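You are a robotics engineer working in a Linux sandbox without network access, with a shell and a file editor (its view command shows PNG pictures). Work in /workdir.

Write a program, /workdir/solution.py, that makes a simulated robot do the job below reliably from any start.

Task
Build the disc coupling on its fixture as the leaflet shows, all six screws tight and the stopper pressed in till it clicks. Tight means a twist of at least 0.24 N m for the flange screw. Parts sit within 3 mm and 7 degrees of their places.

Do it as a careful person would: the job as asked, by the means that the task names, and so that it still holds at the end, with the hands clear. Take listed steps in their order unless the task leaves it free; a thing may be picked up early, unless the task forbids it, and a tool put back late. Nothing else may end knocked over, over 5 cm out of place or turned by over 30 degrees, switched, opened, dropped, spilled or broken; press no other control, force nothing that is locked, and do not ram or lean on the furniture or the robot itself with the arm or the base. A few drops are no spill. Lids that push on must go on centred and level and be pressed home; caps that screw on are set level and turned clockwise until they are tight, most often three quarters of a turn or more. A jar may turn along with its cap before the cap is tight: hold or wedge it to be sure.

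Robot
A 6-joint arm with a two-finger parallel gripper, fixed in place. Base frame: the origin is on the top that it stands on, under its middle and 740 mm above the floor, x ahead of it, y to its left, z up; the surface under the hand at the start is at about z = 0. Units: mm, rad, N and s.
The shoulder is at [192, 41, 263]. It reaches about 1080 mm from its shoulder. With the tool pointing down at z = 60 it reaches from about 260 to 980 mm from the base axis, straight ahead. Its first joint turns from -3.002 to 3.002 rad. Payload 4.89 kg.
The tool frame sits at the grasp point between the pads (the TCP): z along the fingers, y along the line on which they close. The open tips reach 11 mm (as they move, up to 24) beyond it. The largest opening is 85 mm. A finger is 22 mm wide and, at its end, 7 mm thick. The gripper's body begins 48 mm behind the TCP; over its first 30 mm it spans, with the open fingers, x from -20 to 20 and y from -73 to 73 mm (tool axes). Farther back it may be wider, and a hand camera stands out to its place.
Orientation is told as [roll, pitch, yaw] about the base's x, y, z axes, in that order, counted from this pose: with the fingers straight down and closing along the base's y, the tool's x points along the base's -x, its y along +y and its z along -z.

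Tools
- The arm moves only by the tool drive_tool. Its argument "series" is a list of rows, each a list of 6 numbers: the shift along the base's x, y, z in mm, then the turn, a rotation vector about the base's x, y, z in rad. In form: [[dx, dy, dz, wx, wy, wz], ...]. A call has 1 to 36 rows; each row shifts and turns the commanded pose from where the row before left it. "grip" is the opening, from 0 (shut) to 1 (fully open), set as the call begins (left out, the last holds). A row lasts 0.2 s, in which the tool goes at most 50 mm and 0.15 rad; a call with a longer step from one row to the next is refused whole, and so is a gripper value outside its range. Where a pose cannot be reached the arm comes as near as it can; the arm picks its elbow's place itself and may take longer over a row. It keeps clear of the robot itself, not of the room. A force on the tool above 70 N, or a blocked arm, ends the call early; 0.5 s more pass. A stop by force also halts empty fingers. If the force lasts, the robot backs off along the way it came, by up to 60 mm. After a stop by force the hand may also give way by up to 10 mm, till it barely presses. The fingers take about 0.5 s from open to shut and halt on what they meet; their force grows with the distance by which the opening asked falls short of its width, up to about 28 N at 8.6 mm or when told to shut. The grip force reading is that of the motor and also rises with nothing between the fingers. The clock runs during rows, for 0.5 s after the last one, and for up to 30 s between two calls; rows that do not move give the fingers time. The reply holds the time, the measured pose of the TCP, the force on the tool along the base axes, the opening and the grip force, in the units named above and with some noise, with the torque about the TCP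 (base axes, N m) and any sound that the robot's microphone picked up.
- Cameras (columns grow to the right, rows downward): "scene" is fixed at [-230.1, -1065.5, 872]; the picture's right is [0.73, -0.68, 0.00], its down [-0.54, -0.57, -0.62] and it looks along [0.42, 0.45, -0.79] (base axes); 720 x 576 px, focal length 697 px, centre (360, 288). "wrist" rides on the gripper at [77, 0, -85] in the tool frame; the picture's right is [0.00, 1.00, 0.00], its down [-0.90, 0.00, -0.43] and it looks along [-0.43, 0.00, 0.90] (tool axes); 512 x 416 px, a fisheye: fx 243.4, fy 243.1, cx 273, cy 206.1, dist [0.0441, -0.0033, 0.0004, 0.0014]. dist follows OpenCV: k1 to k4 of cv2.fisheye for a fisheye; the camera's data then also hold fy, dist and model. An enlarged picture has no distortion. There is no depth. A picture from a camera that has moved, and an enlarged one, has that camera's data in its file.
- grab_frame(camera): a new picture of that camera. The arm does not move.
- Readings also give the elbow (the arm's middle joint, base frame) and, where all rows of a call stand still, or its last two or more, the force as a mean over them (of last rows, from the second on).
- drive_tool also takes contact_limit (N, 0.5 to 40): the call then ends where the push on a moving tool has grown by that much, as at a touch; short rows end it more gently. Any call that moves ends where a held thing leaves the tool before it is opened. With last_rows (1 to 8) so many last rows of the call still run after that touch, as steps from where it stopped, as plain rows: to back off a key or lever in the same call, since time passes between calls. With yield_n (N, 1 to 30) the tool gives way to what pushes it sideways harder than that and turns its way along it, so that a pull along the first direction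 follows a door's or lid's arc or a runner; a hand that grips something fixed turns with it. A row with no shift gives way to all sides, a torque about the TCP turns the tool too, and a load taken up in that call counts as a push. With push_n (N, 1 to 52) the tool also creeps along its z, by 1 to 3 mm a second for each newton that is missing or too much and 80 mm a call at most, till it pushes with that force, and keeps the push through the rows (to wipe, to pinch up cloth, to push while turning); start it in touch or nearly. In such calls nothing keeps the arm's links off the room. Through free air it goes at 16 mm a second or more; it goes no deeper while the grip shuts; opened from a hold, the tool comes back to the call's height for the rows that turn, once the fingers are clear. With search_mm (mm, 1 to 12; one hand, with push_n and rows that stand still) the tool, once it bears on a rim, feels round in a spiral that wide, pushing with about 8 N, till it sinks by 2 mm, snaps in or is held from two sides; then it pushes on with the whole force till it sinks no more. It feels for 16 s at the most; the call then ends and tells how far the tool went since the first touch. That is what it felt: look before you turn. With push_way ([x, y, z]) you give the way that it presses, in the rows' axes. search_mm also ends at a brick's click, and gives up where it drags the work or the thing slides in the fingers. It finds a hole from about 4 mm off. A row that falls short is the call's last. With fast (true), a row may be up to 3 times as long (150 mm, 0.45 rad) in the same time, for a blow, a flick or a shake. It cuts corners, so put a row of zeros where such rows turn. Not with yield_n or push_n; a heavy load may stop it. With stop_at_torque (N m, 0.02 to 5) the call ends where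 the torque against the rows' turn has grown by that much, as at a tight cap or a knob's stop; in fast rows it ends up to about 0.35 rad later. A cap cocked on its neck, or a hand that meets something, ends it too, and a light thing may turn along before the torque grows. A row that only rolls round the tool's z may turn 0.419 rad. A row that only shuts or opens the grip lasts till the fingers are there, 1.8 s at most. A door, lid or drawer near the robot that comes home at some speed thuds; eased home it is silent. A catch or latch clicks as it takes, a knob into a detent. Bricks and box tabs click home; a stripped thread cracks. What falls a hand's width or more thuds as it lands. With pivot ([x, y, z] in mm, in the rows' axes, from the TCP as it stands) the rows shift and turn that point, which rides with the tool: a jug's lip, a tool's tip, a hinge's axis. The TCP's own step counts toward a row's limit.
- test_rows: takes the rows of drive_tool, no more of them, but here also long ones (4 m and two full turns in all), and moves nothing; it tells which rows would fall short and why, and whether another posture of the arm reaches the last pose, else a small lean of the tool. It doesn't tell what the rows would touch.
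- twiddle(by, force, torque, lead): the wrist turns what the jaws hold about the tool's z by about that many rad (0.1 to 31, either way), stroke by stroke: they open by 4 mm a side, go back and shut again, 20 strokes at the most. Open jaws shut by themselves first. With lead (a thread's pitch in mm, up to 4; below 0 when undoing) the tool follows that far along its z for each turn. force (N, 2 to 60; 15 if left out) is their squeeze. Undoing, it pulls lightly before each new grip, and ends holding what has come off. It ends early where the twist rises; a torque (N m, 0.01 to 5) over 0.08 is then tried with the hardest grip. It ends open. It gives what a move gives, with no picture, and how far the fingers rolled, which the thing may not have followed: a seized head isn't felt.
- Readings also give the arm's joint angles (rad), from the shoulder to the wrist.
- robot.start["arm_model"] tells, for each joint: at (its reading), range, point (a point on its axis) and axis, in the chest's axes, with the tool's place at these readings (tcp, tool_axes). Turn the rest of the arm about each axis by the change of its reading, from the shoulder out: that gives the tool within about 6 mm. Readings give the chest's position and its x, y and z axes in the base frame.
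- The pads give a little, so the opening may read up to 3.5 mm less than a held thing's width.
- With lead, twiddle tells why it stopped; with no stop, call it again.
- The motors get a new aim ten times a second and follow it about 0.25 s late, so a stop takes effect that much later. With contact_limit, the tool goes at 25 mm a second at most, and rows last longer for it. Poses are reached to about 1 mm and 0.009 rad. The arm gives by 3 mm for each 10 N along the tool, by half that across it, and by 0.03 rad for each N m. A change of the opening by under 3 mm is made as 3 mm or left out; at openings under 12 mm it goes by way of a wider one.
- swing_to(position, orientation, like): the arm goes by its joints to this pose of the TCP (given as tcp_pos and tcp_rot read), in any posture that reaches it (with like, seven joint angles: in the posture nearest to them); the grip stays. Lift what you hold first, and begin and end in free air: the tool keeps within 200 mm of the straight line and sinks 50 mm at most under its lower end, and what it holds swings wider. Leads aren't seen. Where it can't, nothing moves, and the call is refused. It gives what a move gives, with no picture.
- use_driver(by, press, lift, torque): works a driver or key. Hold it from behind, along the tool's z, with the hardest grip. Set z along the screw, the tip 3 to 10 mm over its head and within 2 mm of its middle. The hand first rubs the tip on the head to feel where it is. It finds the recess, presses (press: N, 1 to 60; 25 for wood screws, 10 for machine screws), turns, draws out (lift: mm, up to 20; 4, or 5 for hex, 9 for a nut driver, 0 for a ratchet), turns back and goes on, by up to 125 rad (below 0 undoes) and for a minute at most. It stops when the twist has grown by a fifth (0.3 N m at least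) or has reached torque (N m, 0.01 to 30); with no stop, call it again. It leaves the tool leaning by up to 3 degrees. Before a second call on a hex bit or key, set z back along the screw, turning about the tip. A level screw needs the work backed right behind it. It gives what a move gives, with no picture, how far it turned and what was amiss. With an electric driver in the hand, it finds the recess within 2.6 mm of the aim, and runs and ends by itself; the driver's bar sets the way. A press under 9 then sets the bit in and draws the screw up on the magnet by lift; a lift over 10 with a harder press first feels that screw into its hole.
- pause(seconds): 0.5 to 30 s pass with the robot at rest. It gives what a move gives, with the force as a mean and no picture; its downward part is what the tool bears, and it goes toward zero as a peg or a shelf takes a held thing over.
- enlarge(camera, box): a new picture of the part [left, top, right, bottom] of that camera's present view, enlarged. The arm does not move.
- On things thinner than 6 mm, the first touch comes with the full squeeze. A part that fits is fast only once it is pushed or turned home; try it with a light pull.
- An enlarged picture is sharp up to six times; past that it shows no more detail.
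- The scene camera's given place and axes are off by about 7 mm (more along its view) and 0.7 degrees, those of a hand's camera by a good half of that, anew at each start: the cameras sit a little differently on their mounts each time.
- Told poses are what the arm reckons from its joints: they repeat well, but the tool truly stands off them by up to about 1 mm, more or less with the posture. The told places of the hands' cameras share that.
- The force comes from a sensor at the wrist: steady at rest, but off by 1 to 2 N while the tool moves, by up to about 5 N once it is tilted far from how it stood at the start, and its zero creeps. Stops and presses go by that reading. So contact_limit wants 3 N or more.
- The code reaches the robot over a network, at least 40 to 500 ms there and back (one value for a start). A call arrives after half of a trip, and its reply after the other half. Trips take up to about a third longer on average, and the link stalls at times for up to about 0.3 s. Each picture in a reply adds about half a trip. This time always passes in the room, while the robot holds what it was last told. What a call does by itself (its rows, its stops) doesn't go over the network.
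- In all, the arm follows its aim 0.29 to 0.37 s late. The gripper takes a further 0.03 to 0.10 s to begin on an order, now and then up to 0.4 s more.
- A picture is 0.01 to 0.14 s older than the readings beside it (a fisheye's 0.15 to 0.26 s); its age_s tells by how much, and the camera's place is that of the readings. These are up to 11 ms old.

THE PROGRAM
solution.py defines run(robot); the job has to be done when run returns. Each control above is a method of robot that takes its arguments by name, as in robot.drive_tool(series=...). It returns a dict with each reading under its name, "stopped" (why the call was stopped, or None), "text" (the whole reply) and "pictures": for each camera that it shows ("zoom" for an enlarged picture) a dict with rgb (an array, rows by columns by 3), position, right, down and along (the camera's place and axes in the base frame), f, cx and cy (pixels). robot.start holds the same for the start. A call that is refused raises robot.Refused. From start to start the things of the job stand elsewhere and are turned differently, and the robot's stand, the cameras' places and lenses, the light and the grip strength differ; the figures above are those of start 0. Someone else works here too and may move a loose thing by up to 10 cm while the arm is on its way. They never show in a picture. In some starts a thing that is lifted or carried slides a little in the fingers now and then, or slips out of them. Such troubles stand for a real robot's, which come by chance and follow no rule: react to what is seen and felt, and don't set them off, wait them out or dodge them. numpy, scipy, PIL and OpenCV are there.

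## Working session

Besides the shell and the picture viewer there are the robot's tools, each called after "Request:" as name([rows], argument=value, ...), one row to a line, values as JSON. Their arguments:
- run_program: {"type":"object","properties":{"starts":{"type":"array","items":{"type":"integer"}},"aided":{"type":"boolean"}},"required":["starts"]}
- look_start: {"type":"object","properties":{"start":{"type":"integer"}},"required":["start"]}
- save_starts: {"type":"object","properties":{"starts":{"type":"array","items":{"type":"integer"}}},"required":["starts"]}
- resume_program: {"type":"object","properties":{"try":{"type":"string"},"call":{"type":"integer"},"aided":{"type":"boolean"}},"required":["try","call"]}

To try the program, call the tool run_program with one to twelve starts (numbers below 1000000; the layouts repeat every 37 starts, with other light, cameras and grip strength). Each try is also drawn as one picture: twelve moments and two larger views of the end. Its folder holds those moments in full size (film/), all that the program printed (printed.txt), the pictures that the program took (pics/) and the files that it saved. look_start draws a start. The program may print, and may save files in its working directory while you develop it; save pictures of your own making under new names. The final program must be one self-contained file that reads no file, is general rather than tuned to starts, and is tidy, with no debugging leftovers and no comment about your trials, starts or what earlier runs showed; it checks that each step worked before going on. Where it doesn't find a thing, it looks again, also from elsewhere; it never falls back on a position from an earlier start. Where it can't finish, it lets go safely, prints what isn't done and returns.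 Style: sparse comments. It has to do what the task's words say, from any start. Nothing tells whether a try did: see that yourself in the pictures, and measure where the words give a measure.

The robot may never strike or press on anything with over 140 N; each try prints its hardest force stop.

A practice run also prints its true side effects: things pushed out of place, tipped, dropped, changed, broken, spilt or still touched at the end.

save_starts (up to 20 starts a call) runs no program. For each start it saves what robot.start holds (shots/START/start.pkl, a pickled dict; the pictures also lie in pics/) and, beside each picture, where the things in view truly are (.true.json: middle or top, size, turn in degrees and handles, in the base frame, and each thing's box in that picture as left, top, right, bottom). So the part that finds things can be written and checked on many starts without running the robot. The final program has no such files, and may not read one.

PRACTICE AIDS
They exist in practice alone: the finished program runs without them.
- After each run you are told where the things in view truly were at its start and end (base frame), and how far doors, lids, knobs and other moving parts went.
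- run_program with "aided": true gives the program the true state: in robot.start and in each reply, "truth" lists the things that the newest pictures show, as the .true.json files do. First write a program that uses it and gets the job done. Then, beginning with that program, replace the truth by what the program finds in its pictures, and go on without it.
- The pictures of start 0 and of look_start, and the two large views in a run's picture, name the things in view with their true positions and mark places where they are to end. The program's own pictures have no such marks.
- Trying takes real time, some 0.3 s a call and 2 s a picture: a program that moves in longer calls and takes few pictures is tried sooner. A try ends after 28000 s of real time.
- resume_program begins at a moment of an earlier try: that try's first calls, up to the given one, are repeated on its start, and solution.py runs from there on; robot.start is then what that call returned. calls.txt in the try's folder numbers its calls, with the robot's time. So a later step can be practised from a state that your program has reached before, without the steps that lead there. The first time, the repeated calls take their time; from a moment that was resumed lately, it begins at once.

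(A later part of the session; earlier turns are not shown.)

```bash
cd /workdir; cat src/a_geom.py src/b_shapes.py src/d_arm.py
```

```text
from collections import namedtuple
from contextlib import suppress
from functools import cached_property, lru_cache

import cv2
import numpy as np
from scipy import ndimage
from scipy.spatial.transform import Rotation

UP = np.array([0.0, 0.0, 1.0])
TAU = 2 * np.pi
UNSEEN, MAT, GREY, DARK, WARM, BLUE, RED = range(7)


# ---------------------------------------------------------------- geometry

def unit(v):
    v = np.asarray(v, float)
    return v / np.maximum(np.linalg.norm(v, axis=-1, keepdims=True), 1e-12)


def norm(v):
    return float(np.linalg.norm(v))


def wrap(a, period=TAU):
    return (a + period / 2) % period - period / 2


def heading(a):
    return np.array([np.cos(a), np.sin(a), 0.0])


def azimuth(v):
    return float(np.arctan2(v[1], v[0]))


def angle(a, b):
    return float(np.arccos(np.clip(unit(a) @ unit(b), -1, 1)))


def turn(w):
    return cv2.Rodrigues(np.asarray(w, float).reshape(3, 1))[0]


def turn_of(R):
    return Rotation.from_matrix(R).as_rotvec()


def swing(a, b):
    """The shortest rotation that takes direction a to direction b."""
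    axis = np.cross(a, b)
    if norm(axis) < 1e-9:
        axis = np.cross(a, [0.6, 0.8, 0.0])
    return turn(unit(axis) * angle(a, b))


def frame(t, R=None):
    T = np.eye(4)
    T[:3, 3] = t
    if R is not None:
        T[:3, :3] = R
    return T


def flat(x, y, z=0.0, yaw=0.0):
    return frame([x, y, z], turn(UP * yaw))


def inv(T):
    return frame(-T[:3, :3].T @ T[:3, 3], T[:3, :3].T)


def carry(T, P):
    return np.asarray(P, float) @ T[:3, :3].T + T[:3, 3]


def shifted(T, d):
    return frame(T[:3, 3] + d, T[:3, :3])


def nudged(T, d):
    return frame(T[:3, 3] + d[:3], turn(d[3:]) @ T[:3, :3])


def gap(A, B):
    """The shift and turn from pose A to pose B."""
    return np.r_[B[:3, 3] - A[:3, 3], turn_of(B[:3, :3] @ A[:3, :3].T)]


def yaw_of(T):
    return azimuth(T[:3, 0])


def tilt_of(T):
    return angle(T[:3, 2], UP)


# ---------------------------------------------------------------- shapes

def ring(r, z, n=16):
    return np.array([r * heading(k * TAU / n) + z * UP for k in range(n)])


def circle(r, c=(0.0, 0.0)):
    return lambda x, y: np.hypot(x - c[0], y - c[1]) - r


def rectangle(hx, hy, c=(0.0, 0.0)):
    def dist(x, y):
        a, b = np.abs(x - c[0]) - hx, np.abs(y - c[1]) - hy
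        return np.hypot(np.maximum(a, 0), np.maximum(b, 0)) + np.minimum(np.maximum(a, b), 0)
    return dist


def pierced(outer, holes):
    return lambda x, y: np.maximum(outer(x, y), -np.min([h(x, y) for h in holes], axis=0))


def box_corners(lo, hi):
    return np.stack(np.meshgrid(*zip(lo, hi)), -1).reshape(-1, 3)


def silhouette(centres, r, eye, step):
    """The outline of the hull of some balls: points, their directions and their weights."""
    along = unit(centres.mean(0) - eye)
    out = ring(1, 0, 48) @ swing(UP, along).T
    a, b = out @ (centres - eye).T, (centres - eye) @ along
    spread = np.arctan2(a, b) + np.arcsin(np.minimum(r / np.hypot(a, b), 1))
    widest = spread.max(1, keepdims=True)
    P = centres[spread.argmax(1)] + r * (out * np.cos(widest) - along * np.sin(widest))
    sides = np.roll(P, -1, 0) - P
    ends = np.cumsum(np.linalg.norm(sides, axis=1))
    s = np.arange(step / 2, ends[-1], step)
    k = np.searchsorted(ends, s)
    return (P + sides)[k] - unit(sides[k]) * (ends[k] - s)[:, None], unit(sides[k]), np.ones(len(s))


class Shape:
    """Prisms for contact and hiding, and the edges that show in a picture."""

    def __init__(self, step=1.5):
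        self.step = step
        self.prisms, self.walls, self.cushions = [], [], []
        self.edges = np.zeros((0, 11))

    def mark(self, points, colour):
        self.marks, self.colour = points, colour

    def prism(self, outline, z0, z1, half, c=(0.0, 0.0)):
        lo = np.array([c[0] - half[0], c[1] - half[1], z0])
        hi = np.array([c[0] + half[0], c[1] + half[1], z1])
        self.prisms.append((outline, lo, hi))

    def rod(self, r, z0, z1, c=(0.0, 0.0), bore=0.0):
        outline = pierced(circle(r, c), [circle(bore, c)]) if bore else circle(r, c)
        self.prism(outline, z0, z1, (r, r), c)

    def edge(self, P, side, face, fillet=0.0, weight=1.0):
        """Points where two faces meet; a fillet below 0 marks a border of colour."""
        P = np.atleast_2d(P)
        columns = [P] + [np.broadcast_to(v, P.shape) for v in (side, face)]
        self.edges = np.vstack([self.edges, np.column_stack(columns + [[fillet] * len(P), [weight] * len(P)])])

    def line(self, a, b, side, face, fillet=0.0, weight=1.0):
        n = max(3, int(norm(np.subtract(a, b)) / self.step))
        self.edge(np.linspace(a, b, 2 * n + 1)[1::2], side, face, fillet, weight)

    def rim(self, r, z, c=(0.0, 0.0), face=1, fillet=0.0, weight=1.0, arc=(0.0, TAU)):
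        """A round edge; r below 0 is the rim of a hole."""
        n = max(4, int((arc[1] - arc[0]) * max(abs(r) / self.step, 5)))
        a = np.linspace(*arc, 2 * n + 1)[1::2]
        out = np.column_stack([np.cos(a), np.sin(a), 0 * a])
        self.edge(out * abs(r) + [c[0], c[1], z], out * np.sign(r), face * UP, fillet, weight)

    def wall(self, r, z0, z1, c=(0.0, 0.0)):
        self.walls.append((r, np.linspace(z0, z1, max(3, int((z1 - z0) / self.step))), c))

    def block(self, hx, hy, z0, z1, fillet=0.0, c=(0.0, 0.0)):
        self.prism(rectangle(hx, hy, c), z0, z1, (hx, hy), c)
        for k in range(4):
            out, along = heading(k * TAU / 4), heading((k + 1) * TAU / 4)
            mid = out * [hx, hy, 0] + [c[0], c[1], 0]
            half = along * [hx, hy, 0]
            short = half - along * (fillet + 0.5)
            self.line(mid - short + UP * z1, mid + short + UP * z1, out, UP, fillet)
            self.line(mid - short + UP * z0, mid + short + UP * z0, out, -UP, fillet, 1.0 if z0 else 0.3)
            self.line(mid + half + UP * (z0 + fillet), mid + half + UP * (z1 - fillet), out, along, fillet)

    def cushion(self, half, r, z):
        """A box round the z axis with all its edges rounded."""
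        for k in range(3):
            h = np.array(half) - 0.45 * r * (np.arange(3) != k)
            self.prism(rectangle(*h[:2]), z - h[2], z + h[2], h[:2])
        self.cushions.append((box_corners(r - np.array(half), np.array(half) - r) + UP * z, r))

    def close(self):
        self.lo = np.min([p[1] for p in self.prisms], axis=0)
        self.hi = np.max([p[2] for p in self.prisms], axis=0)
        self.middle, self.radius = (self.lo + self.hi) / 2, norm(self.hi - self.lo) / 2
        return self

    def distance(self, P):
        best = np.full(P.shape[:-1], np.inf)
        for outline, lo, hi in self.prisms:
            a = outline(P[..., 0], P[..., 1])
            b = np.maximum(lo[2] - P[..., 2], P[..., 2] - hi[2])
            d = np.hypot(np.maximum(a, 0), np.maximum(b, 0)) + np.minimum(np.maximum(a, b), 0)
            best = np.minimum(best, d)
        return best

    def hides(self, P, eye, grow):
        hidden = np.zeros(len(P), bool)
        ray = eye - P
        ray[np.abs(ray) < 1e-9] = 1e-9
        for outline, lo, hi in self.prisms:
            a, b = (lo - grow - P) / ray, (hi + grow - P) / ray
            t0 = np.maximum(np.minimum(a, b).max(1), 0)
            t1 = np.minimum(np.maximum(a, b).min(1), 1)
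            k = np.flatnonzero((t1 > t0) & ~hidden)
            if len(k):
                t = t0[k, None] + (t1 - t0)[k, None] * np.linspace(0, 1, 14)
                Q = P[k, None] + t[..., None] * ray[k, None]
                hidden[k] = (outline(Q[..., 0], Q[..., 1]) < grow).any(1)
        return hidden

    def outline(self, eye):
        """Edge points, their directions and their weights as seen from eye."""
        P, side, face = self.edges[:, :3], self.edges[:, 3:6], self.edges[:, 6:9]
        fillet, weight = self.edges[:, 9], self.edges[:, 10]
        to_eye = unit(eye - P)
        s, f = (side * to_eye).sum(1), (face * to_eye).sum(1)
        crease = (s > 0) & (f > 0)
        bulge = np.where(crease[:, None], unit(side + face),
                         unit(side * np.abs(f)[:, None] + face * np.abs(s)[:, None]))
        inset = np.maximum(fillet, 0)[:, None] * (bulge - side - face)
        weight = np.where(fillet < 0, weight * (f > 0.15),
                          weight * np.where(crease, 0.35, 1.0) * (np.maximum(s, f) > 0.03))
        P, way, weight = [P], [np.cross(side, face)], [weight]
        for r, zs, c in self.walls:
            d = eye[:2] - c
            for sign in (-1, 1):
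                a = azimuth(d) + sign * np.arccos(min(r / max(norm(d), 1e-6), 1))
                P.append(heading(a) * r + [c[0], c[1], 0] + zs[:, None] * UP)
                way.append(np.tile(UP, (len(zs), 1)))
                weight.append(np.full(len(zs), min(1.0, max(0.0, 3 * (norm(d) - 2 * r) / norm(eye)))))
        P, way, weight = np.vstack(P), np.vstack(way), np.concatenate(weight)
        seen = weight > 0
        seen[seen] = ~self.hides(P[seen] + 0.8 * unit(eye - P[seen]), eye, -0.3)
        P[:len(inset)] += inset
        found = [(P[seen], way[seen], weight[seen])] + [silhouette(*c, eye, self.step) for c in self.cushions]
        return [np.concatenate(part) for part in zip(*found)]


# ---------------------------------------------------------------- the kit

BOLT_CIRCLE = 35.0
SHANK = 27.3
HEAD_TOP = 8.0
KEY_GRIP = 98.6


def bolt(k):
    """Place of hole k of six; the even ones are in line with the fixture's pin."""
    return BOLT_CIRCLE * heading(k * TAU / 6)


def hub_shape(flange, tapped):
    """Notches at the even places, holes at the odd ones."""
    s, holes = Shape(1.5), []
    s.mark(ring(23, flange), GREY if tapped else BLUE)
    for k in range(3):
        a = k * TAU / 3
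        out, across, c = heading(a), heading(a + TAU / 4), bolt(2 * k + 1)[:2]
        s.rim(-6.55, flange, c, fillet=0.3)
        if tapped:
            s.rim(-4.5, flange - 3.8, c, fillet=0.3, weight=0.5)
        else:
            s.rim(-6.6, 0, c, face=-1, weight=0.3)
        for z, face, weight in ((flange, 1, 1.0), (0, -1, 0.3)):
            s.rim(46, z, (0, 0), face, 0.5, weight, (a + 0.3, a + TAU / 3 - 0.3))
            s.rim(-10.05, z, out[:2] * 37, face, 0.5, weight, (a + TAU / 4, a + 3 * TAU / 4))
            for side in (-across, across):
                s.line(out * 37.5 + side * 10.1 + UP * z, out * 41.5 + side * 10.2 + UP * z,
                       -side, face * UP, 0.5, weight)
        holes += [circle(6.5, c), circle(10, out[:2] * 37), circle(10.3, out[:2] * 43)]
    s.prism(pierced(circle(46), holes), 0, flange, (46, 46))
    s.rod(18, flange, 32, bore=11)
    s.rim(18.05, 32, fillet=1.3)
    s.rim(-11, 32, fillet=1.3)
    s.wall(18.05, flange + 1, 30.5)
    return s.close()


def disc_shape():
    """Brass nuts at the even places, plain holes at the odd ones."""
    s, holes, half = Shape(1.5), [circle(20.9)], 41.4
    s.mark(np.vstack([ring(7.6, 12.2) + bolt(k) for k in (0, 2, 4)]), WARM)
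    for k in range(6):
        a = k * TAU / 6
        out, across, c = heading(a + TAU / 12), heading(a + TAU / 3), bolt(k)[:2]
        for z, face in ((12, 1), (8.5, -1)):
            s.line(out * half - across * 17 + UP * z, out * half + across * 17 + UP * z, out, face * UP, 0.3)
            s.rim(11.75, z, heading(a)[:2] * 34.2, face, 0.3, arc=(a - 0.5, a + 0.5))
            if k % 2:
                s.rim(-6.55, z, c, face, 0.3)
        if k % 2:
            holes.append(circle(6.5, c))
        else:
            s.rim(8.95, 12.2, c, fillet=-1)
            s.rim(-6.4, 12.2, c, fillet=0.3)
            s.rod(9, 0, 12, c)
            s.wall(9, 1, 7.5, c)
    s.rim(-20.9, 12, fillet=0.3)
    s.rim(-20.9, 8.5, face=-1, fillet=0.3)

    def hexagon(x, y):
        across_flats = np.maximum(np.abs(y), np.abs(x) * 0.866 + np.abs(y) * 0.5)
        return np.maximum(across_flats - half, np.hypot(x, y) - 46)
    s.prism(pierced(hexagon, holes), 8.5, 12, (46, 46))
    return s.close()


def bush_shape():
    s = Shape(0.8)
    s.mark(ring(7.8, 13), GREY)
    s.rod(9.5, 3, 13)
    s.rod(6.15, 0, 16, bore=4)
    s.wall(9.53, 3.5, 12.5)
    for face, shoulder, end in ((1, 13, 16), (-1, 3, 0)):
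        s.rim(9.53, shoulder, face=face, fillet=0.4)
        s.rim(6.15, end, face=face, fillet=0.8, weight=0.7)
        s.rim(-4.0, end, face=face, fillet=0.5)
    return s.close()


def stopper_shape():
    s = Shape(0.8)
    s.mark(np.vstack([ring(3, 18), ring(10, 18)]), WARM)
    s.rod(13, 8, 18)
    s.rod(9.9, 0, 8)
    s.rim(13, 18, fillet=1.5)
    s.rim(13, 8, face=-1, fillet=0.4)
    s.rim(9.9, 0, face=-1, fillet=1.5)
    s.wall(13, 8.5, 16)
    s.wall(9.9, 2, 8)
    return s.close()


def screw_shape():
    """The origin is under the flange, z towards the head."""
    s = Shape(0.8)
    s.mark(np.vstack([ring(6.5, 4), ring(3.8, -8), ring(3.8, -22), ring(5.2, HEAD_TOP)]), DARK)
    s.rod(6.5, 1.5, HEAD_TOP)
    s.rod(9, 0, 1.5)
    s.rod(3.8, 1.3 - SHANK, 0)
    s.rod(2.7, -SHANK, 0)
    s.rim(6.47, HEAD_TOP, fillet=0.5, weight=0.7)
    s.rim(-3.3, HEAD_TOP, weight=0.3)
    s.rim(9.0, 1.5, fillet=0.3, weight=0.7)
    s.rim(9.0, 0, face=-1, fillet=0.3)
    s.rim(2.7, -SHANK, face=-1, fillet=0.3, weight=2.0)
    s.wall(6.47, 2, HEAD_TOP - 1)
    s.wall(3.7, 2 - SHANK, -0.5)
    return s.close()


def fixture_shape():
    """The origin is under the mandrel, x towards the brass pin."""
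    s = Shape(2.0)
    s.mark(ring(6.5, 34.2) + [38, 0, 0], WARM)
    s.block(51.9, 65.8, 0, 9, 1.0)
    s.rod(25, 9, 20)
    s.rim(24.95, 20, fillet=0.3)
    s.wall(24.95, 10, 19)
    for r, top, c in ((10.0, 47, (0.0, 0.0)), (9.3, 34, (38.0, 0.0))):
        s.rod(r, 9, top - 4, c)
        s.rod(r - 3, 9, top, c)
        s.wall(r, 21, top - 6, c)
        s.rim(r, top, c, fillet=8.0, weight=0.3)
    for c in ((41, 55), (41, -55), (-41, 55), (-41, -55)):
        s.rod(6, 9, 14, c)
        s.rim(5.3, 14, c, fillet=-1, weight=0.3)
    return s.close()


RACK_HOLES = [np.array([x, y, 23.3]) for x in (-24.0, 24.0) for y in (-48.0, 0.0, 48.0)]
HOLDER_HOLE = np.array([0.0, 0.0, 41.5])
KEY_REST = 5.0


def rack_shape():
    s = Shape(2.0)
    s.mark(ring(35, RACK_HOLES[0][2]), WARM)
    s.block(44, 68, 0, RACK_HOLES[0][2], 0.3)
    for hole in RACK_HOLES:
        s.rim(-4.15, hole[2], hole[:2], fillet=0.3)
    return s.close()


def holder_shape():
    s = Shape(2.0)
    s.mark(ring(24, HOLDER_HOLE[2]), GREY)
    s.block(30, 30, 0, HOLDER_HOLE[2], 0.3)
    s.rim(-4.25, HOLDER_HOLE[2], fillet=0.3)
    return s.close()


def key_shape():
    """The origin is at the tip, x along the handle."""
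    s = Shape(1.5)
    s.mark(np.vstack([ring(1, KEY_GRIP + 10) * [30, 3, 1], ring(1, KEY_GRIP) * [35, 8, 1]]), RED)
    s.cushion((36.05, 7.9, 9.9), 5.15, KEY_GRIP)
    s.rod(2.95, 0, KEY_GRIP - 9)
    s.rod(5.0, 74, KEY_GRIP - 9)
    s.wall(2.95, 1, 73)
    s.rim(4.9, 74, face=-1)
    corners = ring(3.4, 0, 6)
    for a, b in zip(corners, np.roll(corners, 1, 0)):
        s.line(a, b, unit(a + b), -UP, weight=3.0)
    return s.close()


SHAPES = {'thick hub': hub_shape(14, True), 'thin hub': hub_shape(8, False), 'disc': disc_shape(),
          'bush': bush_shape(), 'stopper': stopper_shape(), 'screw': screw_shape(),
          'fixture': fixture_shape(), 'rack': rack_shape(), 'holder': holder_shape(), 'key': key_shape()}


class Thing:
    def __init__(self, kind, T, shape=None):
        self.kind, self.T, self.shape = kind, T, shape or SHAPES[kind]

    @property
    def middle(self):
        return carry(self.T, self.shape.middle)

    @property
    def corners(self):
        return carry(self.T, box_corners(self.shape.lo, self.shape.hi))

    def distance(self, P):
        return self.shape.distance(carry(inv(self.T), P))


# ---------------------------------------------------------------- the hand

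MOUNT = frame([76.9, -0.1, -84.8], turn([-0.34895, -0.34957, 1.54337]))
PAD_END = 3.5


def tip_reach(width):
    """How far the finger tips stand beyond the TCP."""
    return PAD_END + np.interp(width, [0, 10, 21, 32, 42, 53, 64, 75, 85.1],
                               [20.4, 20.75, 20.6, 19.85, 18.7, 16.85, 14.4, 11.2, 7.5])


def finger_boxes(width, knuckle=22):
    """Boxes in the tool's frame, each with the room that it is to keep round it."""
    tip, half = tip_reach(width), width / 2
    boxes = [([-11, half, tip - 14], [11, half + 6.6, tip], 0.8),
             ([-11, half, tip - 37.5], [11, half + 6.6, tip - 14], 1.5),
             ([-8, half + 6, tip - 45], [8, half + 13.5, tip - 9], 1.5),
             ([-19.5, half, tip - 62], [19.5, half + 20, tip - 36], 3.0),
             ([-19.5, max(half - knuckle, 0), -85], [19.5, 45 + 0.66 * half, tip - 55], 5.0)]
    mirrored = [([lo[0], -hi[1], lo[2]], [hi[0], -lo[1], hi[2]], room) for lo, hi, room in boxes]
    return boxes + mirrored + [([-20, -45, -95], [20, 45, -48], 5.0)]


@lru_cache(64)
def hand_shape(width):
    s = Shape()
    for lo, hi, _ in finger_boxes(width, 0)[:-1]:
        half, c = np.subtract(hi, lo)[:2] / 2, np.add(hi, lo)[:2] / 2
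        s.prism(rectangle(*half, c), lo[2], hi[2], half, c)
    return s.close()


@lru_cache(64)
def hand_cloud(width):
    """Points on the hand and its cameras, and the room that each is to keep."""
    points, rooms = [np.arange(-205, -85, 20.0)[:, None] * UP], [np.full(6, 52.0)]
    cameras = [([36, -16, -125], [100, 16, -78], 7.0), ([-62, -16, -128], [-36, 16, -74], 7.0)]
    for lo, hi, room in finger_boxes(width) + cameras:
        lines = [np.linspace(a, b, 2 + int((b - a) / (2.2 + 2.2 * room))) for a, b in zip(lo, hi)]
        P = np.stack(np.meshgrid(*lines), -1).reshape(-1, 3)
        points.append(P[(np.isclose(P, lo) | np.isclose(P, hi)).any(1)])
        rooms.append(np.full(len(points[-1]), room))
    return np.vstack(points), np.concatenate(rooms)


def pad_shape(width):
    """The borders of the pads' pale sides."""
    s, end, out = Shape(1.0), tip_reach(width) - PAD_END, np.array([1.0, 0.0, 0.0])
    for side in (-1, 1):
        inner, outer = side * (width / 2 + 1.6), side * (width / 2 + 6.6)
        for y in (inner, outer):
            s.line([11, y, end - 31], [11, y, end - 2], [0, 1, 0], out, -1)
        for z, weight in ((end - 34.1, 3.0), (end, 0.5)):
            s.line([11, inner + side, z], [11, outer - side, z], UP, out, -1, weight)
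    s.prism(rectangle(1, 1), end - 34, end, (1, width / 2 + 7))
    return s.close()


# ---------------------------------------------------------------- the arm

DOWN = np.diag([-1.0, 1.0, -1.0])
FIRST_AXIS = np.array([60.0, 0.0, 263.0])
UPPER_ARM, FOREARM, WRIST_OFFSET, WRIST_LINK, TOOL_LENGTH = 425.0, 392.0, 134.0, 100.0, 242.1
JOINT_LOW = np.array([-2.9, -1.5, 0.16, -1.05, 0.3, -2.98])
JOINT_HIGH = np.array([2.9, 1.85, 2.55, 4.6, 2.84, 2.98])


def solve_arm(T):
    """Joint angles (elbow up) and the centres of elbow and wrist joints, or None out of reach."""
    x, z = T[:3, 0], T[:3, 2]
    wrist = T[:3, 3] - TOOL_LENGTH * z
    w = wrist - FIRST_AXIS
    if np.hypot(w[0], w[1]) < 2 * WRIST_OFFSET:
        return None
    q1 = azimuth(w) - np.arcsin(WRIST_OFFSET / np.hypot(w[0], w[1]))
    out, side = heading(q1), heading(q1 + TAU / 4)
    link = unit(np.cross(z, side))
    far, high = (w - WRIST_LINK * link) @ out, (w - WRIST_LINK * link)[2]
    bend = (far ** 2 + high ** 2 - UPPER_ARM ** 2 - FOREARM ** 2) / (2 * UPPER_ARM * FOREARM)
    if abs(bend) > 1:
        return None
    q3 = np.arccos(bend)
    q2 = np.arctan2(far, high) - np.arctan2(FOREARM * np.sin(q3), UPPER_ARM + FOREARM * bend)
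    q4 = q2 + q3 + np.arctan2(link[2], link @ out)
    q5 = np.arccos(np.clip(z @ side, -1, 1))
    q6 = np.arctan2(np.cross(-link, x) @ z, -link @ x)
    elbow = FIRST_AXIS + UPPER_ARM * (np.sin(q2) * out + np.cos(q2) * UP)
    second = wrist - WRIST_LINK * link
    return np.array([q1, q2, q3, q4, q5, q6]), np.array([elbow, second - WRIST_OFFSET * side, second, wrist])


def allowed(q):
    """Within the joints' ranges, and with the elbow clear of the mast that stands behind the arm."""
    mast = np.interp(q[1], [0.48, 0.72, 0.85, 0.9, 0.95], [-1.87, -2.0, -2.12, -2.22, -2.9])
    return bool(((q > JOINT_LOW) & (q < JOINT_HIGH)).all() and q[0] > mast)


def reachable(T):
    found = solve_arm(T)
    return found is not None and allowed(found[0])


def rolled(T, a):
    return T @ frame([0, 0, 0], turn(UP * a))


def steps_between(A, B, step, twist):
    """Poses from A to B on a straight line, the last joint turning the way that its range allows."""
    d = B[:3, 3] - A[:3, 3]
    lean = turn_of(swing(A[:3, 2], B[:3, 2])) if angle(A[:3, 2], B[:3, 2]) > 1e-5 else np.zeros(3)
    roll = yaw_of(inv(frame(B[:3, 3], turn(lean) @ A[:3, :3])) @ B)

    def at(t, roll):
        return rolled(frame(A[:3, 3] + t * d, turn(t * lean) @ A[:3, :3]), t * roll)
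    joints = [solve_arm(at(t, roll)) for t in np.linspace(0, 1, 2 + int(abs(roll) * 2 + norm(d) / 150))]
    last = np.array([j[0][5] for j in joints if j is not None])
    if len(last) > 1:
        roll += TAU * round((last[-1] - np.unwrap(last)[-1]) / TAU)
    n = int(max(1, np.ceil(norm(d) / step), np.ceil(np.hypot(norm(lean), roll) / twist)))
    return [at(t, roll) for t in np.linspace(0, 1, n + 1)[1:]]


class Arm:
    """Rows move the commanded pose, so that pose (aim) is reckoned beside the measured one (T)."""

    def __init__(self, robot):
        self.robot = robot
        self.mount, self.clicked = MOUNT, False
        self.lens = robot.start['pictures']['wrist']
        self.read(robot.start)
        self.aim, self.agreed = self.T, 1

    def read(self, reply):
        self.reply = reply
        self.T = frame(reply['tcp_pos'], Rotation.from_euler('xyz', reply['tcp_rot']).as_matrix() @ DOWN)
        self.width = reply['width']
        self.force = np.array(reply.get('mean force', reply['contact_force']), float)
        self.torque = np.array(reply['torque'], float)
        self.roll = reply['joint angles'][-1]
        self.clicked |= any(line.startswith('heard') and ('snap' in line or 'click' in line)
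                            for line in reply.get('text', '').split('\n'))
        return reply

    def run(self, poses, free=False, **options):
        """One row to each pose. Gives True when all rows ran."""
        for k in range(0, len(poses), 36):
            rows, aim = [], self.aim
            for T in poses[k:k + 36]:
                row = gap(aim, T)
                row = np.r_[row[:3].round(1), row[3:].round(3)]
                rows.append([float(v) for v in row])
                aim = nudged(aim, row)
            reply = self.read(self.robot.drive_tool(series=rows, **options))
            options.pop('grip', None)
            self.aim, off = aim, gap(aim, self.T)
            short = reply['stopped'] or 'out of reach' in reply['text']
            if short or 'search_mm' in options:
                self.aim, self.agreed = self.T, 0
            elif 'push_n' in options:
                self.aim, self.agreed = shifted(aim, UP * off[2]), 0
            elif free:
                self.agreed = 1 if norm(off[:3]) > 1.6 or norm(off[3:]) > 0.015 else self.agreed + 1
                self.aim = nudged(aim, off / min(self.agreed, 5))
            if short:
                return False
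        return True

    def follow(self, poses, step=45.0, twist=0.14, rest=0, **options):
        path = [self.aim]
        for T in poses:
            path += steps_between(path[-1], T, step, twist)
        return self.run(path[1:] + path[-1:] * rest, **options)

    def grip(self, width, rest=3):
        self.run([self.aim] * rest, grip=float(np.clip(width / 85.1, 0, 1)))

    def zoom(self, points, margin=4.0):
        """An enlarged wrist picture that holds these points, or None if they are out of view."""
        q = carry(inv(self.T @ self.mount), points)
        lens = self.lens
        uv = fisheye(q, lens['dist']) * [lens['f'], lens['fy']] + [lens['cx'], lens['cy']]
        size = np.array(lens['rgb'].shape[1::-1])
        pad = margin * lens['f'] / np.linalg.norm(q, axis=1).min()
        middle, half = (uv.max(0) + uv.min(0)) / 2, max(np.ptp(uv, axis=0).max() / 2 + pad, 43)
        if not ((middle > 15) & (middle < size - 15)).all():
            return None
        return self.enlarge([*np.maximum(middle - half, 0), *np.minimum(middle + half, size)])

    def enlarge(self, box):
        reply = self.robot.enlarge(camera='wrist', box=[int(round(v)) for v in box])
        return View(reply['pictures']['zoom'], self.mount, self.width)
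```

```bash
cd /workdir; cat src/c_vision.py src/e_survey.py
```

```text
# ---------------------------------------------------------------- pictures and model fitting

# How far, in pixels, each round of a fit looks for an edge.
FAR, CLOSE = (5, 4, 3, 2, 2, 1.5, 1.5), (8, 6, 5, 4, 3, 2, 2, 1.5, 1.5)


class View:
    """An enlarged wrist picture; mount is where the camera truly sits on the tool."""

    def __init__(self, picture, mount, width):
        self.rgb = np.ascontiguousarray(picture['rgb'][..., :3], np.uint8)
        self.size = np.array(self.rgb.shape[1::-1])
        self.f = float(picture['f'])
        self.centre = np.array([picture['cx'], picture['cy']], float)
        u, _, v = np.linalg.svd(np.column_stack([picture[k] for k in ('right', 'down', 'along')]))
        self.tool = frame(picture['position'], u @ v) @ inv(MOUNT)
        self.C, self.width = self.tool @ mount, width
        self.hand = Thing('hand', self.tool, hand_shape(width))
        self._maps = {}

    @property
    def eye(self):
        return self.C[:3, 3]

    def project(self, P):
        q = (np.asarray(P, float) - self.eye) @ self.C[:3, :3]
        return q[..., :2] / np.maximum(q[..., 2:], 1e-3) * self.f + self.centre

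    def inside(self, uv, margin=0):
        return ((uv >= margin) & (uv <= self.size - 1 - margin)).all(-1)

    def scale(self, point):
        """Pixels to the millimetre at a point."""
        return self.f / np.maximum((point - self.eye) @ self.C[:3, 2], 1.0)

    def hidden(self, P, blockers):
        hidden = np.zeros(len(P), bool)
        lifted = P + 0.8 * unit(self.eye - P)
        for thing in [*blockers, self.hand]:
            local = inv(thing.T)
            hidden |= thing.shape.hides(carry(local, lifted), carry(local, self.eye), 0.4 * (thing is self.hand))
        return hidden

    @cached_property
    def labels(self):
        """The colour class of each pixel, judged against the green mat."""
        L = np.log(cv2.GaussianBlur(self.rgb.astype(np.float32), (0, 0), 1.5) + 6)
        green, warm, value = L[..., 1] - (L[..., 0] + L[..., 2]) / 2, L[..., 0] - L[..., 2], L.mean(2)
        mat = (green > 0.11) & (green < 0.25) & (np.abs(warm) < 0.3)
        green0, warm0, value0 = (np.median(x[mat]) for x in (green, warm, value)) if mat.mean() > 0.03 \
            else (0.15, 0.0, np.median(value))
        return np.select([(green < -0.25) & (warm > 0.3), warm > warm0 + 0.5, warm < warm0 - 0.5, value < value0 - 0.9,
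                          (np.abs(green - green0) < 0.42 * green0) & (np.abs(warm - warm0) < 0.2)],
                         [RED, WARM, BLUE, DARK, MAT], GREY).astype(np.uint8)

    @cached_property
    def open_labels(self):
        """The labels without the part of the picture that the open fingers reach into."""
        v, u = np.mgrid[:self.size[1], :self.size[0]]
        a, b, c = MOUNT[:3, :3].T @ [1.0, 0.0, 0.66]
        return self.labels * (a * (u - self.centre[0]) + b * (v - self.centre[1]) + c * self.f > 0)

    def labels_at(self, P, blockers=()):
        uv = self.project(P)
        seen = self.inside(uv) & ~self.hidden(P, blockers)
        u, v = np.round(uv * seen[:, None]).astype(int).T
        return self.labels[v, u] * seen

    @cached_property
    def tone(self):
        """The picture with its darks stretched, so that edges count alike in light and shade."""
        return np.sqrt(cv2.GaussianBlur(self.rgb.astype(np.float32), (0, 0), 0.9) + 6) * 20

    def slopes(self):
        dx, dy = (cv2.Sobel(self.tone, cv2.CV_32F, *d, scale=0.125) for d in ((1, 0), (0, 1)))
        return [(a * b).sum(2) for a, b in ((dx, dx), (dx, dy), (dy, dy))]

    @cached_property
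    def grain(self):
        xx, _, yy = self.slopes()
        return max(2.0, 3.2 * float(np.sqrt(np.median(xx + yy))))

    def oriented(self, blur):
        """For eight directions, how near each pixel is to an edge that runs across it."""
        if blur not in self._maps:
            (xx, xy, yy), maps = self.slopes(), []
            for a in np.arange(8) * np.pi / 8:
                across = xx * float(np.cos(a) ** 2) + xy * float(np.sin(2 * a)) + yy * float(np.sin(a) ** 2)
                edge = cv2.blur(np.maximum(3 * across - 2 * (xx + yy), 0) / (xx + yy + self.grain ** 2), (3, 3))
                edge = cv2.dilate(edge, np.ones((2 * blur + 1,) * 2, np.uint8))
                maps.append((cv2.GaussianBlur(edge, (0, 0), 0.5 + 0.6 * blur) * 255).astype(np.uint8))
            self._maps[blur] = np.pad(np.stack(maps), ((0, 0), (1, 1), (1, 1)))
        return self._maps[blur]

    def edge_offsets(self, uv, normal, sigma):
        """For each point, the offset to the likeliest edge along its normal, and that edge's strength."""
        reach = int(3 * sigma) + 3
        s = np.arange(-reach, reach + 1)
        along = normal[:, ::-1] * [-1, 1]
        Q = uv[:, None, None] + s[:, None, None] * normal[:, None, None] + \
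            np.array([[-2.0], [0.0], [2.0]]) * along[:, None, None]
        profile = sample(self.tone, Q).mean(2)
        g = np.linalg.norm(profile[:, 2:] - profile[:, :-2], axis=2) / 2
        a, b, c = g[:, :-2], g[:, 1:-1], g[:, 2:]
        peak = (b > a) & (b >= c)
        offset = s[2:-2] + np.where(peak, 0.5 * (a - c) / np.minimum(a - 2 * b + c, -1e-6), 0)
        strength = peak * b ** 2 / (b ** 2 + (0.7 * self.grain) ** 2)
        liking = strength * np.sqrt(b / (b.max(1, keepdims=True) + 1e-6)) * np.exp(-0.5 * (offset / sigma) ** 2)
        best = np.arange(len(uv)), liking.argmax(1)
        return offset[best], strength[best]


def fisheye(q, dist):
    r = np.maximum(np.linalg.norm(q[..., :2], axis=-1, keepdims=True), 1e-9)
    t = np.arctan2(r, q[..., 2:])
    return q[..., :2] / r * t * (1 + sum(k * t ** (2 * i + 2) for i, k in enumerate(dist)))


def sample(image, uv):
    flat_uv = np.asarray(uv, np.float32).reshape(-1, 2)
    rows = -(-len(flat_uv) // 1024) or 1
    grid = np.resize(flat_uv if len(flat_uv) else np.zeros((1, 2), np.float32), (rows, 1024, 2))
    out = cv2.remap(image, grid, None, cv2.INTER_LINEAR, borderMode=cv2.BORDER_REPLICATE)
    return out.reshape(rows * 1024, -1)[:len(flat_uv)].reshape(np.shape(uv)[:-1] + image.shape[2:])


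def traced(view, shapes, T, blockers=()):
    """The visible edge points of things placed in frame T: world points, pixels, normals, weights."""
    found = []
    for thing in shapes:
        pose = T @ thing.T
        P, way, weight = thing.shape.outline(carry(inv(pose), view.eye))
        P, way = carry(pose, P), way @ pose[:3, :3].T
        uv = view.project(P)
        keep = view.inside(uv, 4)
        others = [Thing(o.kind, T @ o.T, o.shape) for o in shapes if o is not thing]
        keep[keep] = ~view.hidden(P[keep], others + list(blockers))
        along = unit(view.project(P[keep] + 0.1 * way[keep]) - uv[keep])
        found.append((P[keep], uv[keep], along[:, ::-1] * [-1, 1], weight[keep]))
    return [np.concatenate(part) for part in zip(*found)]


def model(kind):
    return [Thing(kind, np.eye(4))]


def search(view, shapes, poses, reach, blockers=(), blur=2, keep=1, ways=np.eye(3)[:2]):
    """Slides each pose along two ways within reach (mm); gives the best as (score, pose)."""
    maps, found = view.oriented(blur), [(0.0, poses[0])]
    for T in poses:
        P, uv, normal, weight = traced(view, shapes, T, blockers)
        if len(P) < 12:
            continue
        middle = P.mean(0)
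        every = max(1, len(P) // 160)
        P, uv, normal, weight = P[::every], uv[::every], normal[::every], weight[::every]
        step = 1.2 * blur / view.scale(middle)
        g = np.arange(-np.ceil(reach / step), np.ceil(reach / step) + 1) * step
        d = np.stack(np.meshgrid(g, g), -1).reshape(-1, 2)
        d = d[np.linalg.norm(d, axis=1) <= reach + step]
        slope = np.stack([view.project(P + e) - uv for e in ways])
        at = np.clip(uv + 1.5 + (d @ slope.reshape(2, -1)).reshape(len(d), -1, 2), 0, view.size + 1).astype(int)
        bins = np.round(np.arctan2(normal[:, 1], normal[:, 0]) * 8 / np.pi).astype(int) % 8
        score = maps[bins, at[..., 1], at[..., 0]] @ weight / (weight.sum() + 3) / 255
        k = score.argmax()
        found.append((float(score[k]), shifted(T, d[k] @ ways)))
    return sorted(found, key=lambda f: -f[0])[:keep]


def measured(view, shapes, T, blockers, sigma):
    """Edge points, their pixels' slopes to a shift, and the offsets, strengths and weights of the edges found."""
    P, uv, normal, weight = traced(view, shapes, T, blockers)
    G = np.column_stack([((view.project(P + 0.01 * e) - uv) * normal).sum(1) / 0.01 for e in np.eye(3)])
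    return (P, G, *view.edge_offsets(uv, normal, sigma), weight)


def solved(rows, prior, away, sigma):
    """One robust least-squares step, and the share of the outline that then lies on edges."""
    J, offset, strength, weight = (np.concatenate(part) for part in zip(*rows))
    d = np.zeros(len(away))
    for _ in range(4):
        w = weight * strength / (1 + ((offset - J @ d) / (0.6 * sigma)) ** 2) ** 2
        d = np.linalg.solve(J.T @ (J * w[:, None]) + prior, J.T @ (w * offset) - prior @ away)
    return d, float(weight @ (strength * (np.abs(offset - J @ d) < 2.0)) / (weight.sum() + 3))


def refine(views, shapes, T, loose, blockers=(), axes=np.eye(3), sigmas=CLOSE):
    """Fits the pose to the pictures' edges; loose is how far it may shift along and turn about the axes."""
    anchor = T
    stiffness = np.kron(np.eye(2), axes.T) / np.maximum(loose, 1e-5)[:, None]
    score = 0.0
    for sigma in sigmas:
        rows = [(np.hstack([G, np.cross(P - T[:3, 3], G)]), *rest)
                for P, G, *rest in (measured(view, shapes, T, blockers, sigma) for view in views)]
        if sum(len(row[1]) for row in rows) < 12:
            return T, 0.0
        d, score = solved(rows, 6.0 * stiffness.T @ stiffness, gap(anchor, T), sigma)
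        T = nudged(T, d)
    return T, score


def calibrated(mount, pad_views, sights, sigmas):
    """The camera's mount that best explains the finger pads and the (thing, views) pairs on the table."""
    loose = np.r_[[4.0] * 3, [0.008] * 3, [100.0, 100.0, 1.0] * len(sights)]
    for sigma in sigmas:
        pairs = [(view, -1, Thing('pads', view.tool, pad_shape(view.width))) for view in pad_views]
        pairs += [(view, k, thing) for k, (thing, views) in enumerate(sights) for view in views]
        rows = []
        for view, k, thing in pairs:
            view.C = view.tool @ mount
            P, G, offset, strength, weight = measured(view, [thing], np.eye(4), (), sigma)
            J, R = np.zeros((len(P), len(loose))), view.tool[:3, :3]
            J[:, :6] = -np.hstack([G @ R, np.cross(P - view.eye, G) @ R])
            if k >= 0:
                J[:, 6 + 3 * k:9 + 3 * k] = np.column_stack([G[:, :2], np.cross(P - thing.T[:3, 3], G)[:, 2]])
            rows.append((J, offset, strength, weight))
        away = np.r_[gap(MOUNT, mount), np.zeros(len(loose) - 6)]
        d, score = solved(rows, np.diag(6.0 / loose ** 2), away, sigma)
        mount = nudged(mount, d[:6])
        for (thing, _), (x, y, yaw) in zip(sights, d[6:].reshape(-1, 3)):
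            thing.T = nudged(thing.T, np.array([x, y, 0, 0, 0, yaw]))
    return mount, score


# ---------------------------------------------------------------- finding things

class Grid:
    """Square cells on the table, round the origin of frame T and along its axes."""

    def __init__(self, T, cell, half=750.0):
        self.cell, self.n = cell, int(2 * half / cell)
        self.T = T @ frame([-half, -half, -T[2, 3]])
        i, j = np.mgrid[:self.n, :self.n]
        self.points = carry(self.T, np.dstack([j, i, 0 * i]) * cell)

    def thrown(self, view, image, z):
        """The image as it lies on the level z."""
        lens = np.array([[view.f, 0, view.centre[0]], [0, view.f, view.centre[1]], [0, 0, 1]])
        plane = np.column_stack([self.T[:3, :2] * self.cell, self.T[:3, 3] + UP * z - view.eye])
        return cv2.warpPerspective(image, lens @ view.C[:3, :3].T @ plane, (self.n, self.n),
                                   flags=cv2.INTER_NEAREST | cv2.WARP_INVERSE_MAP)

    def mean(self, image, r0, r1):
        """The mean over a ring round each cell."""
        k = int(r1 / self.cell)
        r = np.hypot(*np.mgrid[-k:k + 1, -k:k + 1]) * self.cell
        kernel = ((r >= r0) & (r <= r1)).astype(np.float32)
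        return cv2.filter2D(image, -1, kernel / kernel.sum())

    def cell_of(self, P):
        return carry(inv(self.T), P)[:, :2] / self.cell

    def within(self, point, radius):
        return np.hypot(self.points[..., 0] - point[0], self.points[..., 1] - point[1]) < radius

    def footprint(self, thing, margin, levels=None):
        """The cells within margin of the thing at any of these levels."""
        near = self.within(thing.middle, thing.shape.radius + margin)
        levels = np.arange(0, thing.corners[:, 2].max() + 3, 6.0) if levels is None else np.array(levels)
        near[near] = (thing.distance(self.points[near] + levels[:, None, None] * UP) < margin).any(0)
        return near


# For each kind: colours, their level, a ring that shows them, a ring that does not, the turn that repeats it.
SIGNS = {'fixture': ((GREY, WARM), 9, (0, 50), (70, 95), TAU),
         'rack': ((WARM,), 23, (0, 42), (60, 90), TAU / 2),
         'holder': ((GREY, DARK, RED), 30, (0, 28), (45, 60), TAU / 4),
         'thick hub': ((GREY,), 14, (14, 44), (49, 58), TAU / 3),
         'thin hub': ((BLUE,), 8, (14, 44), (49, 58), TAU / 3),
         'disc': ((GREY, DARK, WARM), 12, (24, 40), (0, 16), TAU / 3),
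         'stopper': ((WARM,), 15, (0, 11), (16, 22), 0),
         'screw': ((DARK,), 8, (0, 7), (22, 30), TAU),
         'bush': ((GREY,), 11, (4, 9), (13, 18), 0)}
# How a small part lies on its side: the tilt of its axis, and a point on the axis with its height.
LYING = {'screw': (1.36, -3.0, 8.0), 'bush': (TAU / 4, 8.0, 9.5), 'stopper': (1.15, 10.0, 12.7)}


def lying(kind, point, head, tilt=None, rise=0.0):
    usual, along, height = LYING[kind]
    T = flat(point[0], point[1], height + rise, head) @ frame([0, 0, 0], turn([0, tilt or usual, 0]))
    return T @ frame(-along * UP)


def is_near_big(point, others):
    return any(t.distance(point[None])[0] < 24 for t in others if t.shape.radius > 30)


def rest_poses(kind, point, others):
    """Groups of poses in which a thing of this kind may rest at the point."""
    heads = np.arange(0, TAU, 0.2)
    if kind == 'screw':
        rests = [(None, 0)] + [(1.83, 1.5), (1.0, 6.0), (None, 9.0)] * is_near_big(point + UP * 6, others)
        return [[lying(kind, point, head, *rest) for head in heads] for rest in rests] + \
            [[frame(point + UP * HEAD_TOP, DOWN)]]
    turns = np.arange(0, SIGNS[kind][4] or 0.01, 0.08)
    groups = [[flat(point[0], point[1], 0, a) for a in turns]]
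    if kind in LYING:
        groups.append([lying(kind, point, head) for head in heads])
    if kind == 'stopper':
        groups.append([frame(point + UP * 18, DOWN)])
    return groups


def is_propped(screw, others):
    """True if something bears a lying screw both near its head and along its shank."""
    along, r = np.r_[7, 1, -3:-28:-3], np.r_[6.5, 9, [3.8] * 9]
    P = carry(screw.T, along[:, None] * UP) - (r[:, None] + 1.2) * UP
    borne = np.min([P[:, 2], *(t.distance(P) for t in others)], axis=0) < 1.5
    return borne[:3].any() and borne[3:].any()


def likeness(views, thing, others):
    """1 where the thing's marks have its colour and, for a small one, the mat shows round it; else less."""
    def share(P, colours):
        seen = np.concatenate([view.labels_at(P, [thing, *others]) for view in views])
        return (np.isin(seen, colours).sum() + 0.5) / ((seen > 0).sum() + 1)
    like = min(1.0, 0.1 + 1.6 * share(carry(thing.T, thing.shape.marks), [thing.shape.colour]))
    if thing.shape.radius < 30 and thing.middle[2] < 20:
        r = thing.shape.radius + 8
        P = thing.middle + np.stack(np.meshgrid(*[np.linspace(-r, r, 17)] * 2, [0]), -1).reshape(-1, 3)
        like *= min(1.0, 0.3 + share(P[np.abs(thing.distance(P) - 7) < 3.5] * [1, 1, 0], [MAT]))
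    if thing.kind == 'screw' and abs(thing.T[2, 2]) < 0.8 and not is_propped(thing, others):
        like *= 0.75
    return like


def best_views(views, point, radius, count):
    """The views that show a place best, each from another spot."""
    rated, chosen = [], []
    for view in views:
        P = point + ring(radius, 0, 8)
        share = view.inside(view.project(P), 3)
        share = (share & ~view.hidden(P, ())).mean() if share.any() else 0
        if share > 0.45:
            rated.append((share ** 3 * min(view.scale(point), 2.0) * unit(view.eye - point)[2] ** 3, view))
    for _, view in sorted(rated, key=lambda r: -r[0]):
        if all(norm(view.eye - other.eye) > 20 for other in chosen):
            chosen.append(view)
    return chosen[:count]


def fitted(views, kind, poses, reach, others, loose, keep=3):
    """The best fit of edges and colours that starts from these poses, as (score, thing)."""
    fits, near = [], views[0].scale(poses[0][:3, 3]) > 3.5
    for _, T in search(views[0], model(kind), poses, reach, others, 5 if near else 2 + (reach > 15), keep):
        T, score = refine(views, model(kind), T, np.array(loose), others, sigmas=CLOSE if near else FAR)
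        fits.append((score * likeness(views, Thing(kind, T), others), Thing(kind, T)))
    return max(fits, key=lambda fit: fit[0])


def best_rest(views, kind, point, others):
    """The likeliest way in which a thing of this kind rests near the point, the usual way tried first."""
    best = (-1.0, None)
    for k, poses in enumerate(rest_poses(kind, point, others)):
        give = 0.12 if kind == 'screw' and k else 0.003
        loose = [9, 9, 0.3 + 15 * give, give, give, 0.3]
        score, thing = fitted(views, kind, poses, 6 + 0.35 * SIGNS[kind][2][1], others, loose)
        best = max(best, (score - (0.05 if kind == 'screw' else 0.12) * (k > 0), thing), key=lambda fit: fit[0])
        if best[0] > (0.85 if kind == 'screw' else 0.68):
            break
    return best


def beside(point, things, reach=110):
    return [t for t in things if t.distance(point[None])[0] < reach]


def clash(a, b):
    if a.kind == b.kind:
        return norm(a.middle - b.middle) < 14
    return not {a.kind, b.kind} & {'key', 'rack'} and b.distance(a.middle[None])[0] < 1


def find(kind, views, grid, known, count, odds):
    """Things of a kind beside those that are known, the best first; odds weighs each cell of the grid."""
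    if kind == 'key':
        return find_key(views, grid, known, odds)
    colours, level, inner, outer, _ = SIGNS[kind]
    labels = np.array([grid.thrown(view, view.open_labels, level) for view in views])
    share = (np.isin(labels, colours).sum(0) / np.maximum((labels > 0).sum(0), 1)).astype(np.float32)
    for thing in known:
        if kind != 'screw' or thing.kind != 'fixture':
            share[grid.footprint(thing, 1.5, [min(level, thing.corners[:, 2].max() - 1)])] = 0
    response = (grid.mean(share, *inner) - grid.mean(share, *outer)) * odds
    found = []

    def keep(score, thing):
        score *= sample(odds, grid.cell_of(thing.middle[None]))[0]
        if score > 0.36 and not any(clash(thing, other) for other in known):
            rivals = [fit for fit in found if clash(thing, fit[1])]
            if all(score > fit[0] for fit in rivals):
                found[:] = [fit for fit in found if fit not in rivals] + [(score, thing)]
    for rack in [t for t in known if t.kind == 'rack' and kind == 'screw']:
        for hole in carry(rack.T, RACK_HOLES):
            chosen = best_views(views, hole, 20, 3)
            if chosen:
                keep(*fitted(chosen, kind, [frame(hole + UP * 10)], 3, beside(hole, known), [2, 2, 2, .05, .05, 1e-3]))
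    for _ in range(2 * count + (6 if inner[1] < 20 else 2)):
        at = np.unravel_index(response.argmax(), response.shape)
        if response[at] < 0.15 or sum(score > 0.75 for score, _ in found) >= count:
            break
        point = grid.points[at]
        response[grid.within(point, max(inner[1] + 4, 18))] = 0
        chosen = best_views(views, point + UP * level, inner[1] + 14, 3)
        if chosen:
            keep(*best_rest(chosen, kind, point, beside(point, known)))
    return sorted(found, key=lambda fit: -fit[0])[:count]


def red_patch(view, point):
    """The red pixels near a point."""
    red = cv2.morphologyEx((view.labels == RED).astype(np.uint8), cv2.MORPH_OPEN, np.ones((3, 3), np.uint8))
    uv = np.argwhere(red)[:, ::-1]
    return uv[np.linalg.norm(uv - view.project(point), axis=1) < 85 * view.scale(point)]


def key_misfit(view, patch, R, tips):
    """For many poses of the key: how ill the handle fills the red patch, and the shaft is other than dark."""
    (balls, r), ways = SHAPES['key'].cushions[0], ring(1, 0, 16)[:, :2].T
    P = balls @ R.transpose(0, 2, 1) + tips[:, None]
    scale = view.scale(P)[..., None]
    off = ((view.project(P) @ ways + r * scale).max(1) - (patch @ ways).max(0)) / scale.mean(1)
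    uv = view.project(tips[:, None] + R[:, None, :, 2] * np.arange(4, 80, 8)[:, None])
    u, v = np.clip(uv.round().astype(int), 0, view.size - 1).T
    pale = ~np.isin(view.labels[v, u].T, (DARK, RED)) & view.inside(uv)
    return np.log1p(np.abs(off)).mean(1) + 0.8 * pale.mean(1)


def key_fit(views, T, along, spread, others, axes=np.eye(3)):
    """The key's pose as (score, thing), sought within a spread of shifts and turns about a place on its axis."""
    patches = [(view, red_patch(view, carry(T, UP * KEY_GRIP))) for view in views]
    patches = [(view, patch) for view, patch in patches if len(patch) > 150]
    chance, spread, d = np.random.default_rng(0), np.array(spread), np.zeros((1, 6))
    pivot = T @ frame(UP * along)
    for share in (1, 1, 0.5, 0.25, 0.12, 0.06, 0.03):
        d = np.vstack([d, chance.choice(d, 3000) * (share < 1) + chance.normal(size=(3000, 6)) * spread * share])
        R = Rotation.from_rotvec(d[:, 3:] @ axes.T).as_matrix() @ T[:3, :3]
        tips = pivot[:3, 3] + d[:, :3] @ axes.T - R[:, :, 2] * along
        cost = sum(key_misfit(*seen, R, tips) for seen in patches) + 0.1 * np.maximum(-tips[:, 2], 0)
        d = d[np.argsort(cost + 0.004 * ((d / spread) ** 2).sum(1))[:30]]
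    shapes, fits = [Thing('key', frame(-UP * along))], []
    for start, give in ((pivot, 0.007), (nudged(pivot, (d[0].reshape(2, 3) @ axes.T).ravel()), 0.1)):
        T, score = refine(views, shapes, start, np.minimum(spread, [3, 3, 3, give, give, 0.1]), others, axes, FAR)
        key = Thing('key', T @ shapes[0].T)
        fits.append((score * likeness(views, key, others), key))
    return fits[1] if fits[1][0] > fits[0][0] + 0.03 else fits[0]


def key_rest(views, point, others):
    """The best of all poses of the key that have its handle near the point."""
    view = views[0]
    ray = view.C[:3, :3] @ np.r_[red_patch(view, point).mean(0) - view.centre, view.f]
    point = view.eye + ray * (point - view.eye)[2] / ray[2]
    fits = [key_fit(views, frame(point - UP * KEY_GRIP), KEY_GRIP, [3, 3, 30, 1, 1, 1], others, swing(UP, -ray))]
    for a in np.arange(4) * TAU / 4:
        T = fits[0][1].T @ frame(UP * KEY_GRIP, turn([a, 0, 0])) @ frame(-UP * KEY_GRIP)
        fits.append(key_fit(views, T, KEY_GRIP, [2, 2, 6, 0.15, 0.15, 0.15], others))
    return max(fits, key=lambda fit: fit[0])


def find_key(views, grid, known, odds):
    """The key, where pictures from two spots or more agree on something red."""
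    signs = [np.select([view.open_labels == RED, view.open_labels > 0], [1, -1]).astype(np.float32) for view in views]
    levels, found = np.arange(12, 110, 15.0), []
    votes = np.array([grid.mean(sum(grid.thrown(*seen, z) for seen in zip(views, signs)), 0, 6) * odds for z in levels])
    for _ in range(3):
        k, *at = np.unravel_index(votes.argmax(), votes.shape)
        point = grid.points[tuple(at)] + UP * levels[k]
        chosen = [view for view in best_views(views, point, 60, 3) if len(red_patch(view, point)) > 150]
        if votes.max() > 0.6 and len(chosen) > 1:
            score, key = key_rest(chosen, point, beside(point, known))
            if score > 0.6 and sample(odds, grid.cell_of(carry(key.T, UP[None] * KEY_GRIP)))[0] > 0:
                found.append((score, key))
        votes[:, grid.within(point, 90)] = 0
    return sorted(found, key=lambda fit: -fit[0])[:1]


def held_key(view, key, others):
    """The key's (score, pose) in the hand; the pads keep its handle flat between them."""
    hold = inv(view.tool) @ key.T
    k = np.abs(hold[1, :2]).argmax()
    hold = frame(hold[:3, 3] * [1, 0, 1], swing(hold[:3, k], [0, hold[1, k], 0]) @ hold[:3, :3])
    spread = [6, 0.3, 6, 0.003, 0.2, 0.003]
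    score, key = key_fit([view], view.tool @ hold, KEY_GRIP, spread, others, view.tool[:3, :3])
    return score, key.T


def held_part(view, thing, others):
    """A part's (score, pose) in the hand. A picture hardly tells its distance, so a slide is sought along the pads."""
    shapes, (_, closing, along) = model(thing.kind), view.tool[:3, :3].T
    across = unit(np.cross(closing, thing.middle - view.eye))
    axes, loose = np.column_stack([across, closing, np.cross(across, closing)]), np.array([1, .3, .2, .01, .02, .01])
    best, score = refine([view], shapes, thing.T, loose, others, axes)
    if score < 0.65:
        pivot = carry(thing.T, UP * GRASPS[thing.kind][2])
        poses = [frame(pivot, turn(closing * a)) @ frame(-pivot) @ thing.T for a in np.arange(-8, 9) * 0.05]
        for _, T in search(view, shapes, poses, 8, others, 5, 3, np.array([along, 0.1 * closing])):
            T, rival = refine([view], shapes, T, loose, others, axes)
            if rival > score + 0.15:
                best, score = T, rival
    return score, best


LEVELS = np.array([10.0, 20.0, 35.0, 60.0, 100.0, 140.0, 200.0, 280.0])


def heights_seen(views, grid):
    """For each cell, the lowest level at which some picture looks through it onto the mat."""
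    mats = [cv2.erode((view.labels == MAT).astype(np.uint8), np.ones((7, 7), np.uint8)) for view in views]
    height = np.full((grid.n, grid.n), LEVELS[-1])
    for z in np.r_[LEVELS[-2::-1], 0]:
        height[sum(grid.thrown(view, mat, z) for view, mat in zip(views, mats)) > 0] = z
    return height


def find_leaflet(height, grid):
    """The board that leans back behind the fixture; the grid's x points to the front."""
    mid = grid.n // 2
    edge = mid - int(np.median((height[mid - 15:mid + 15, mid::-1] == LEVELS[-1]).argmax(1)))
    runs = ndimage.label(height[:, edge - 2] > 0)[0]
    rows = np.flatnonzero(runs == np.median(runs[mid - 15:mid + 15]))
    shape, half = Shape(), (np.ptp(rows) + 1) * grid.cell / 2
    shape.prism(rectangle(half, 150, (0, 150)), -70, 0, (half, 150), (0, 150))
    foot = np.array([edge + 0.5, rows.mean(), 0]) * grid.cell
    return Thing('leaflet', grid.T @ frame(foot, turn([0, -0.49, 0]) @ np.eye(3)[[2, 0, 1]]), shape.close())
```

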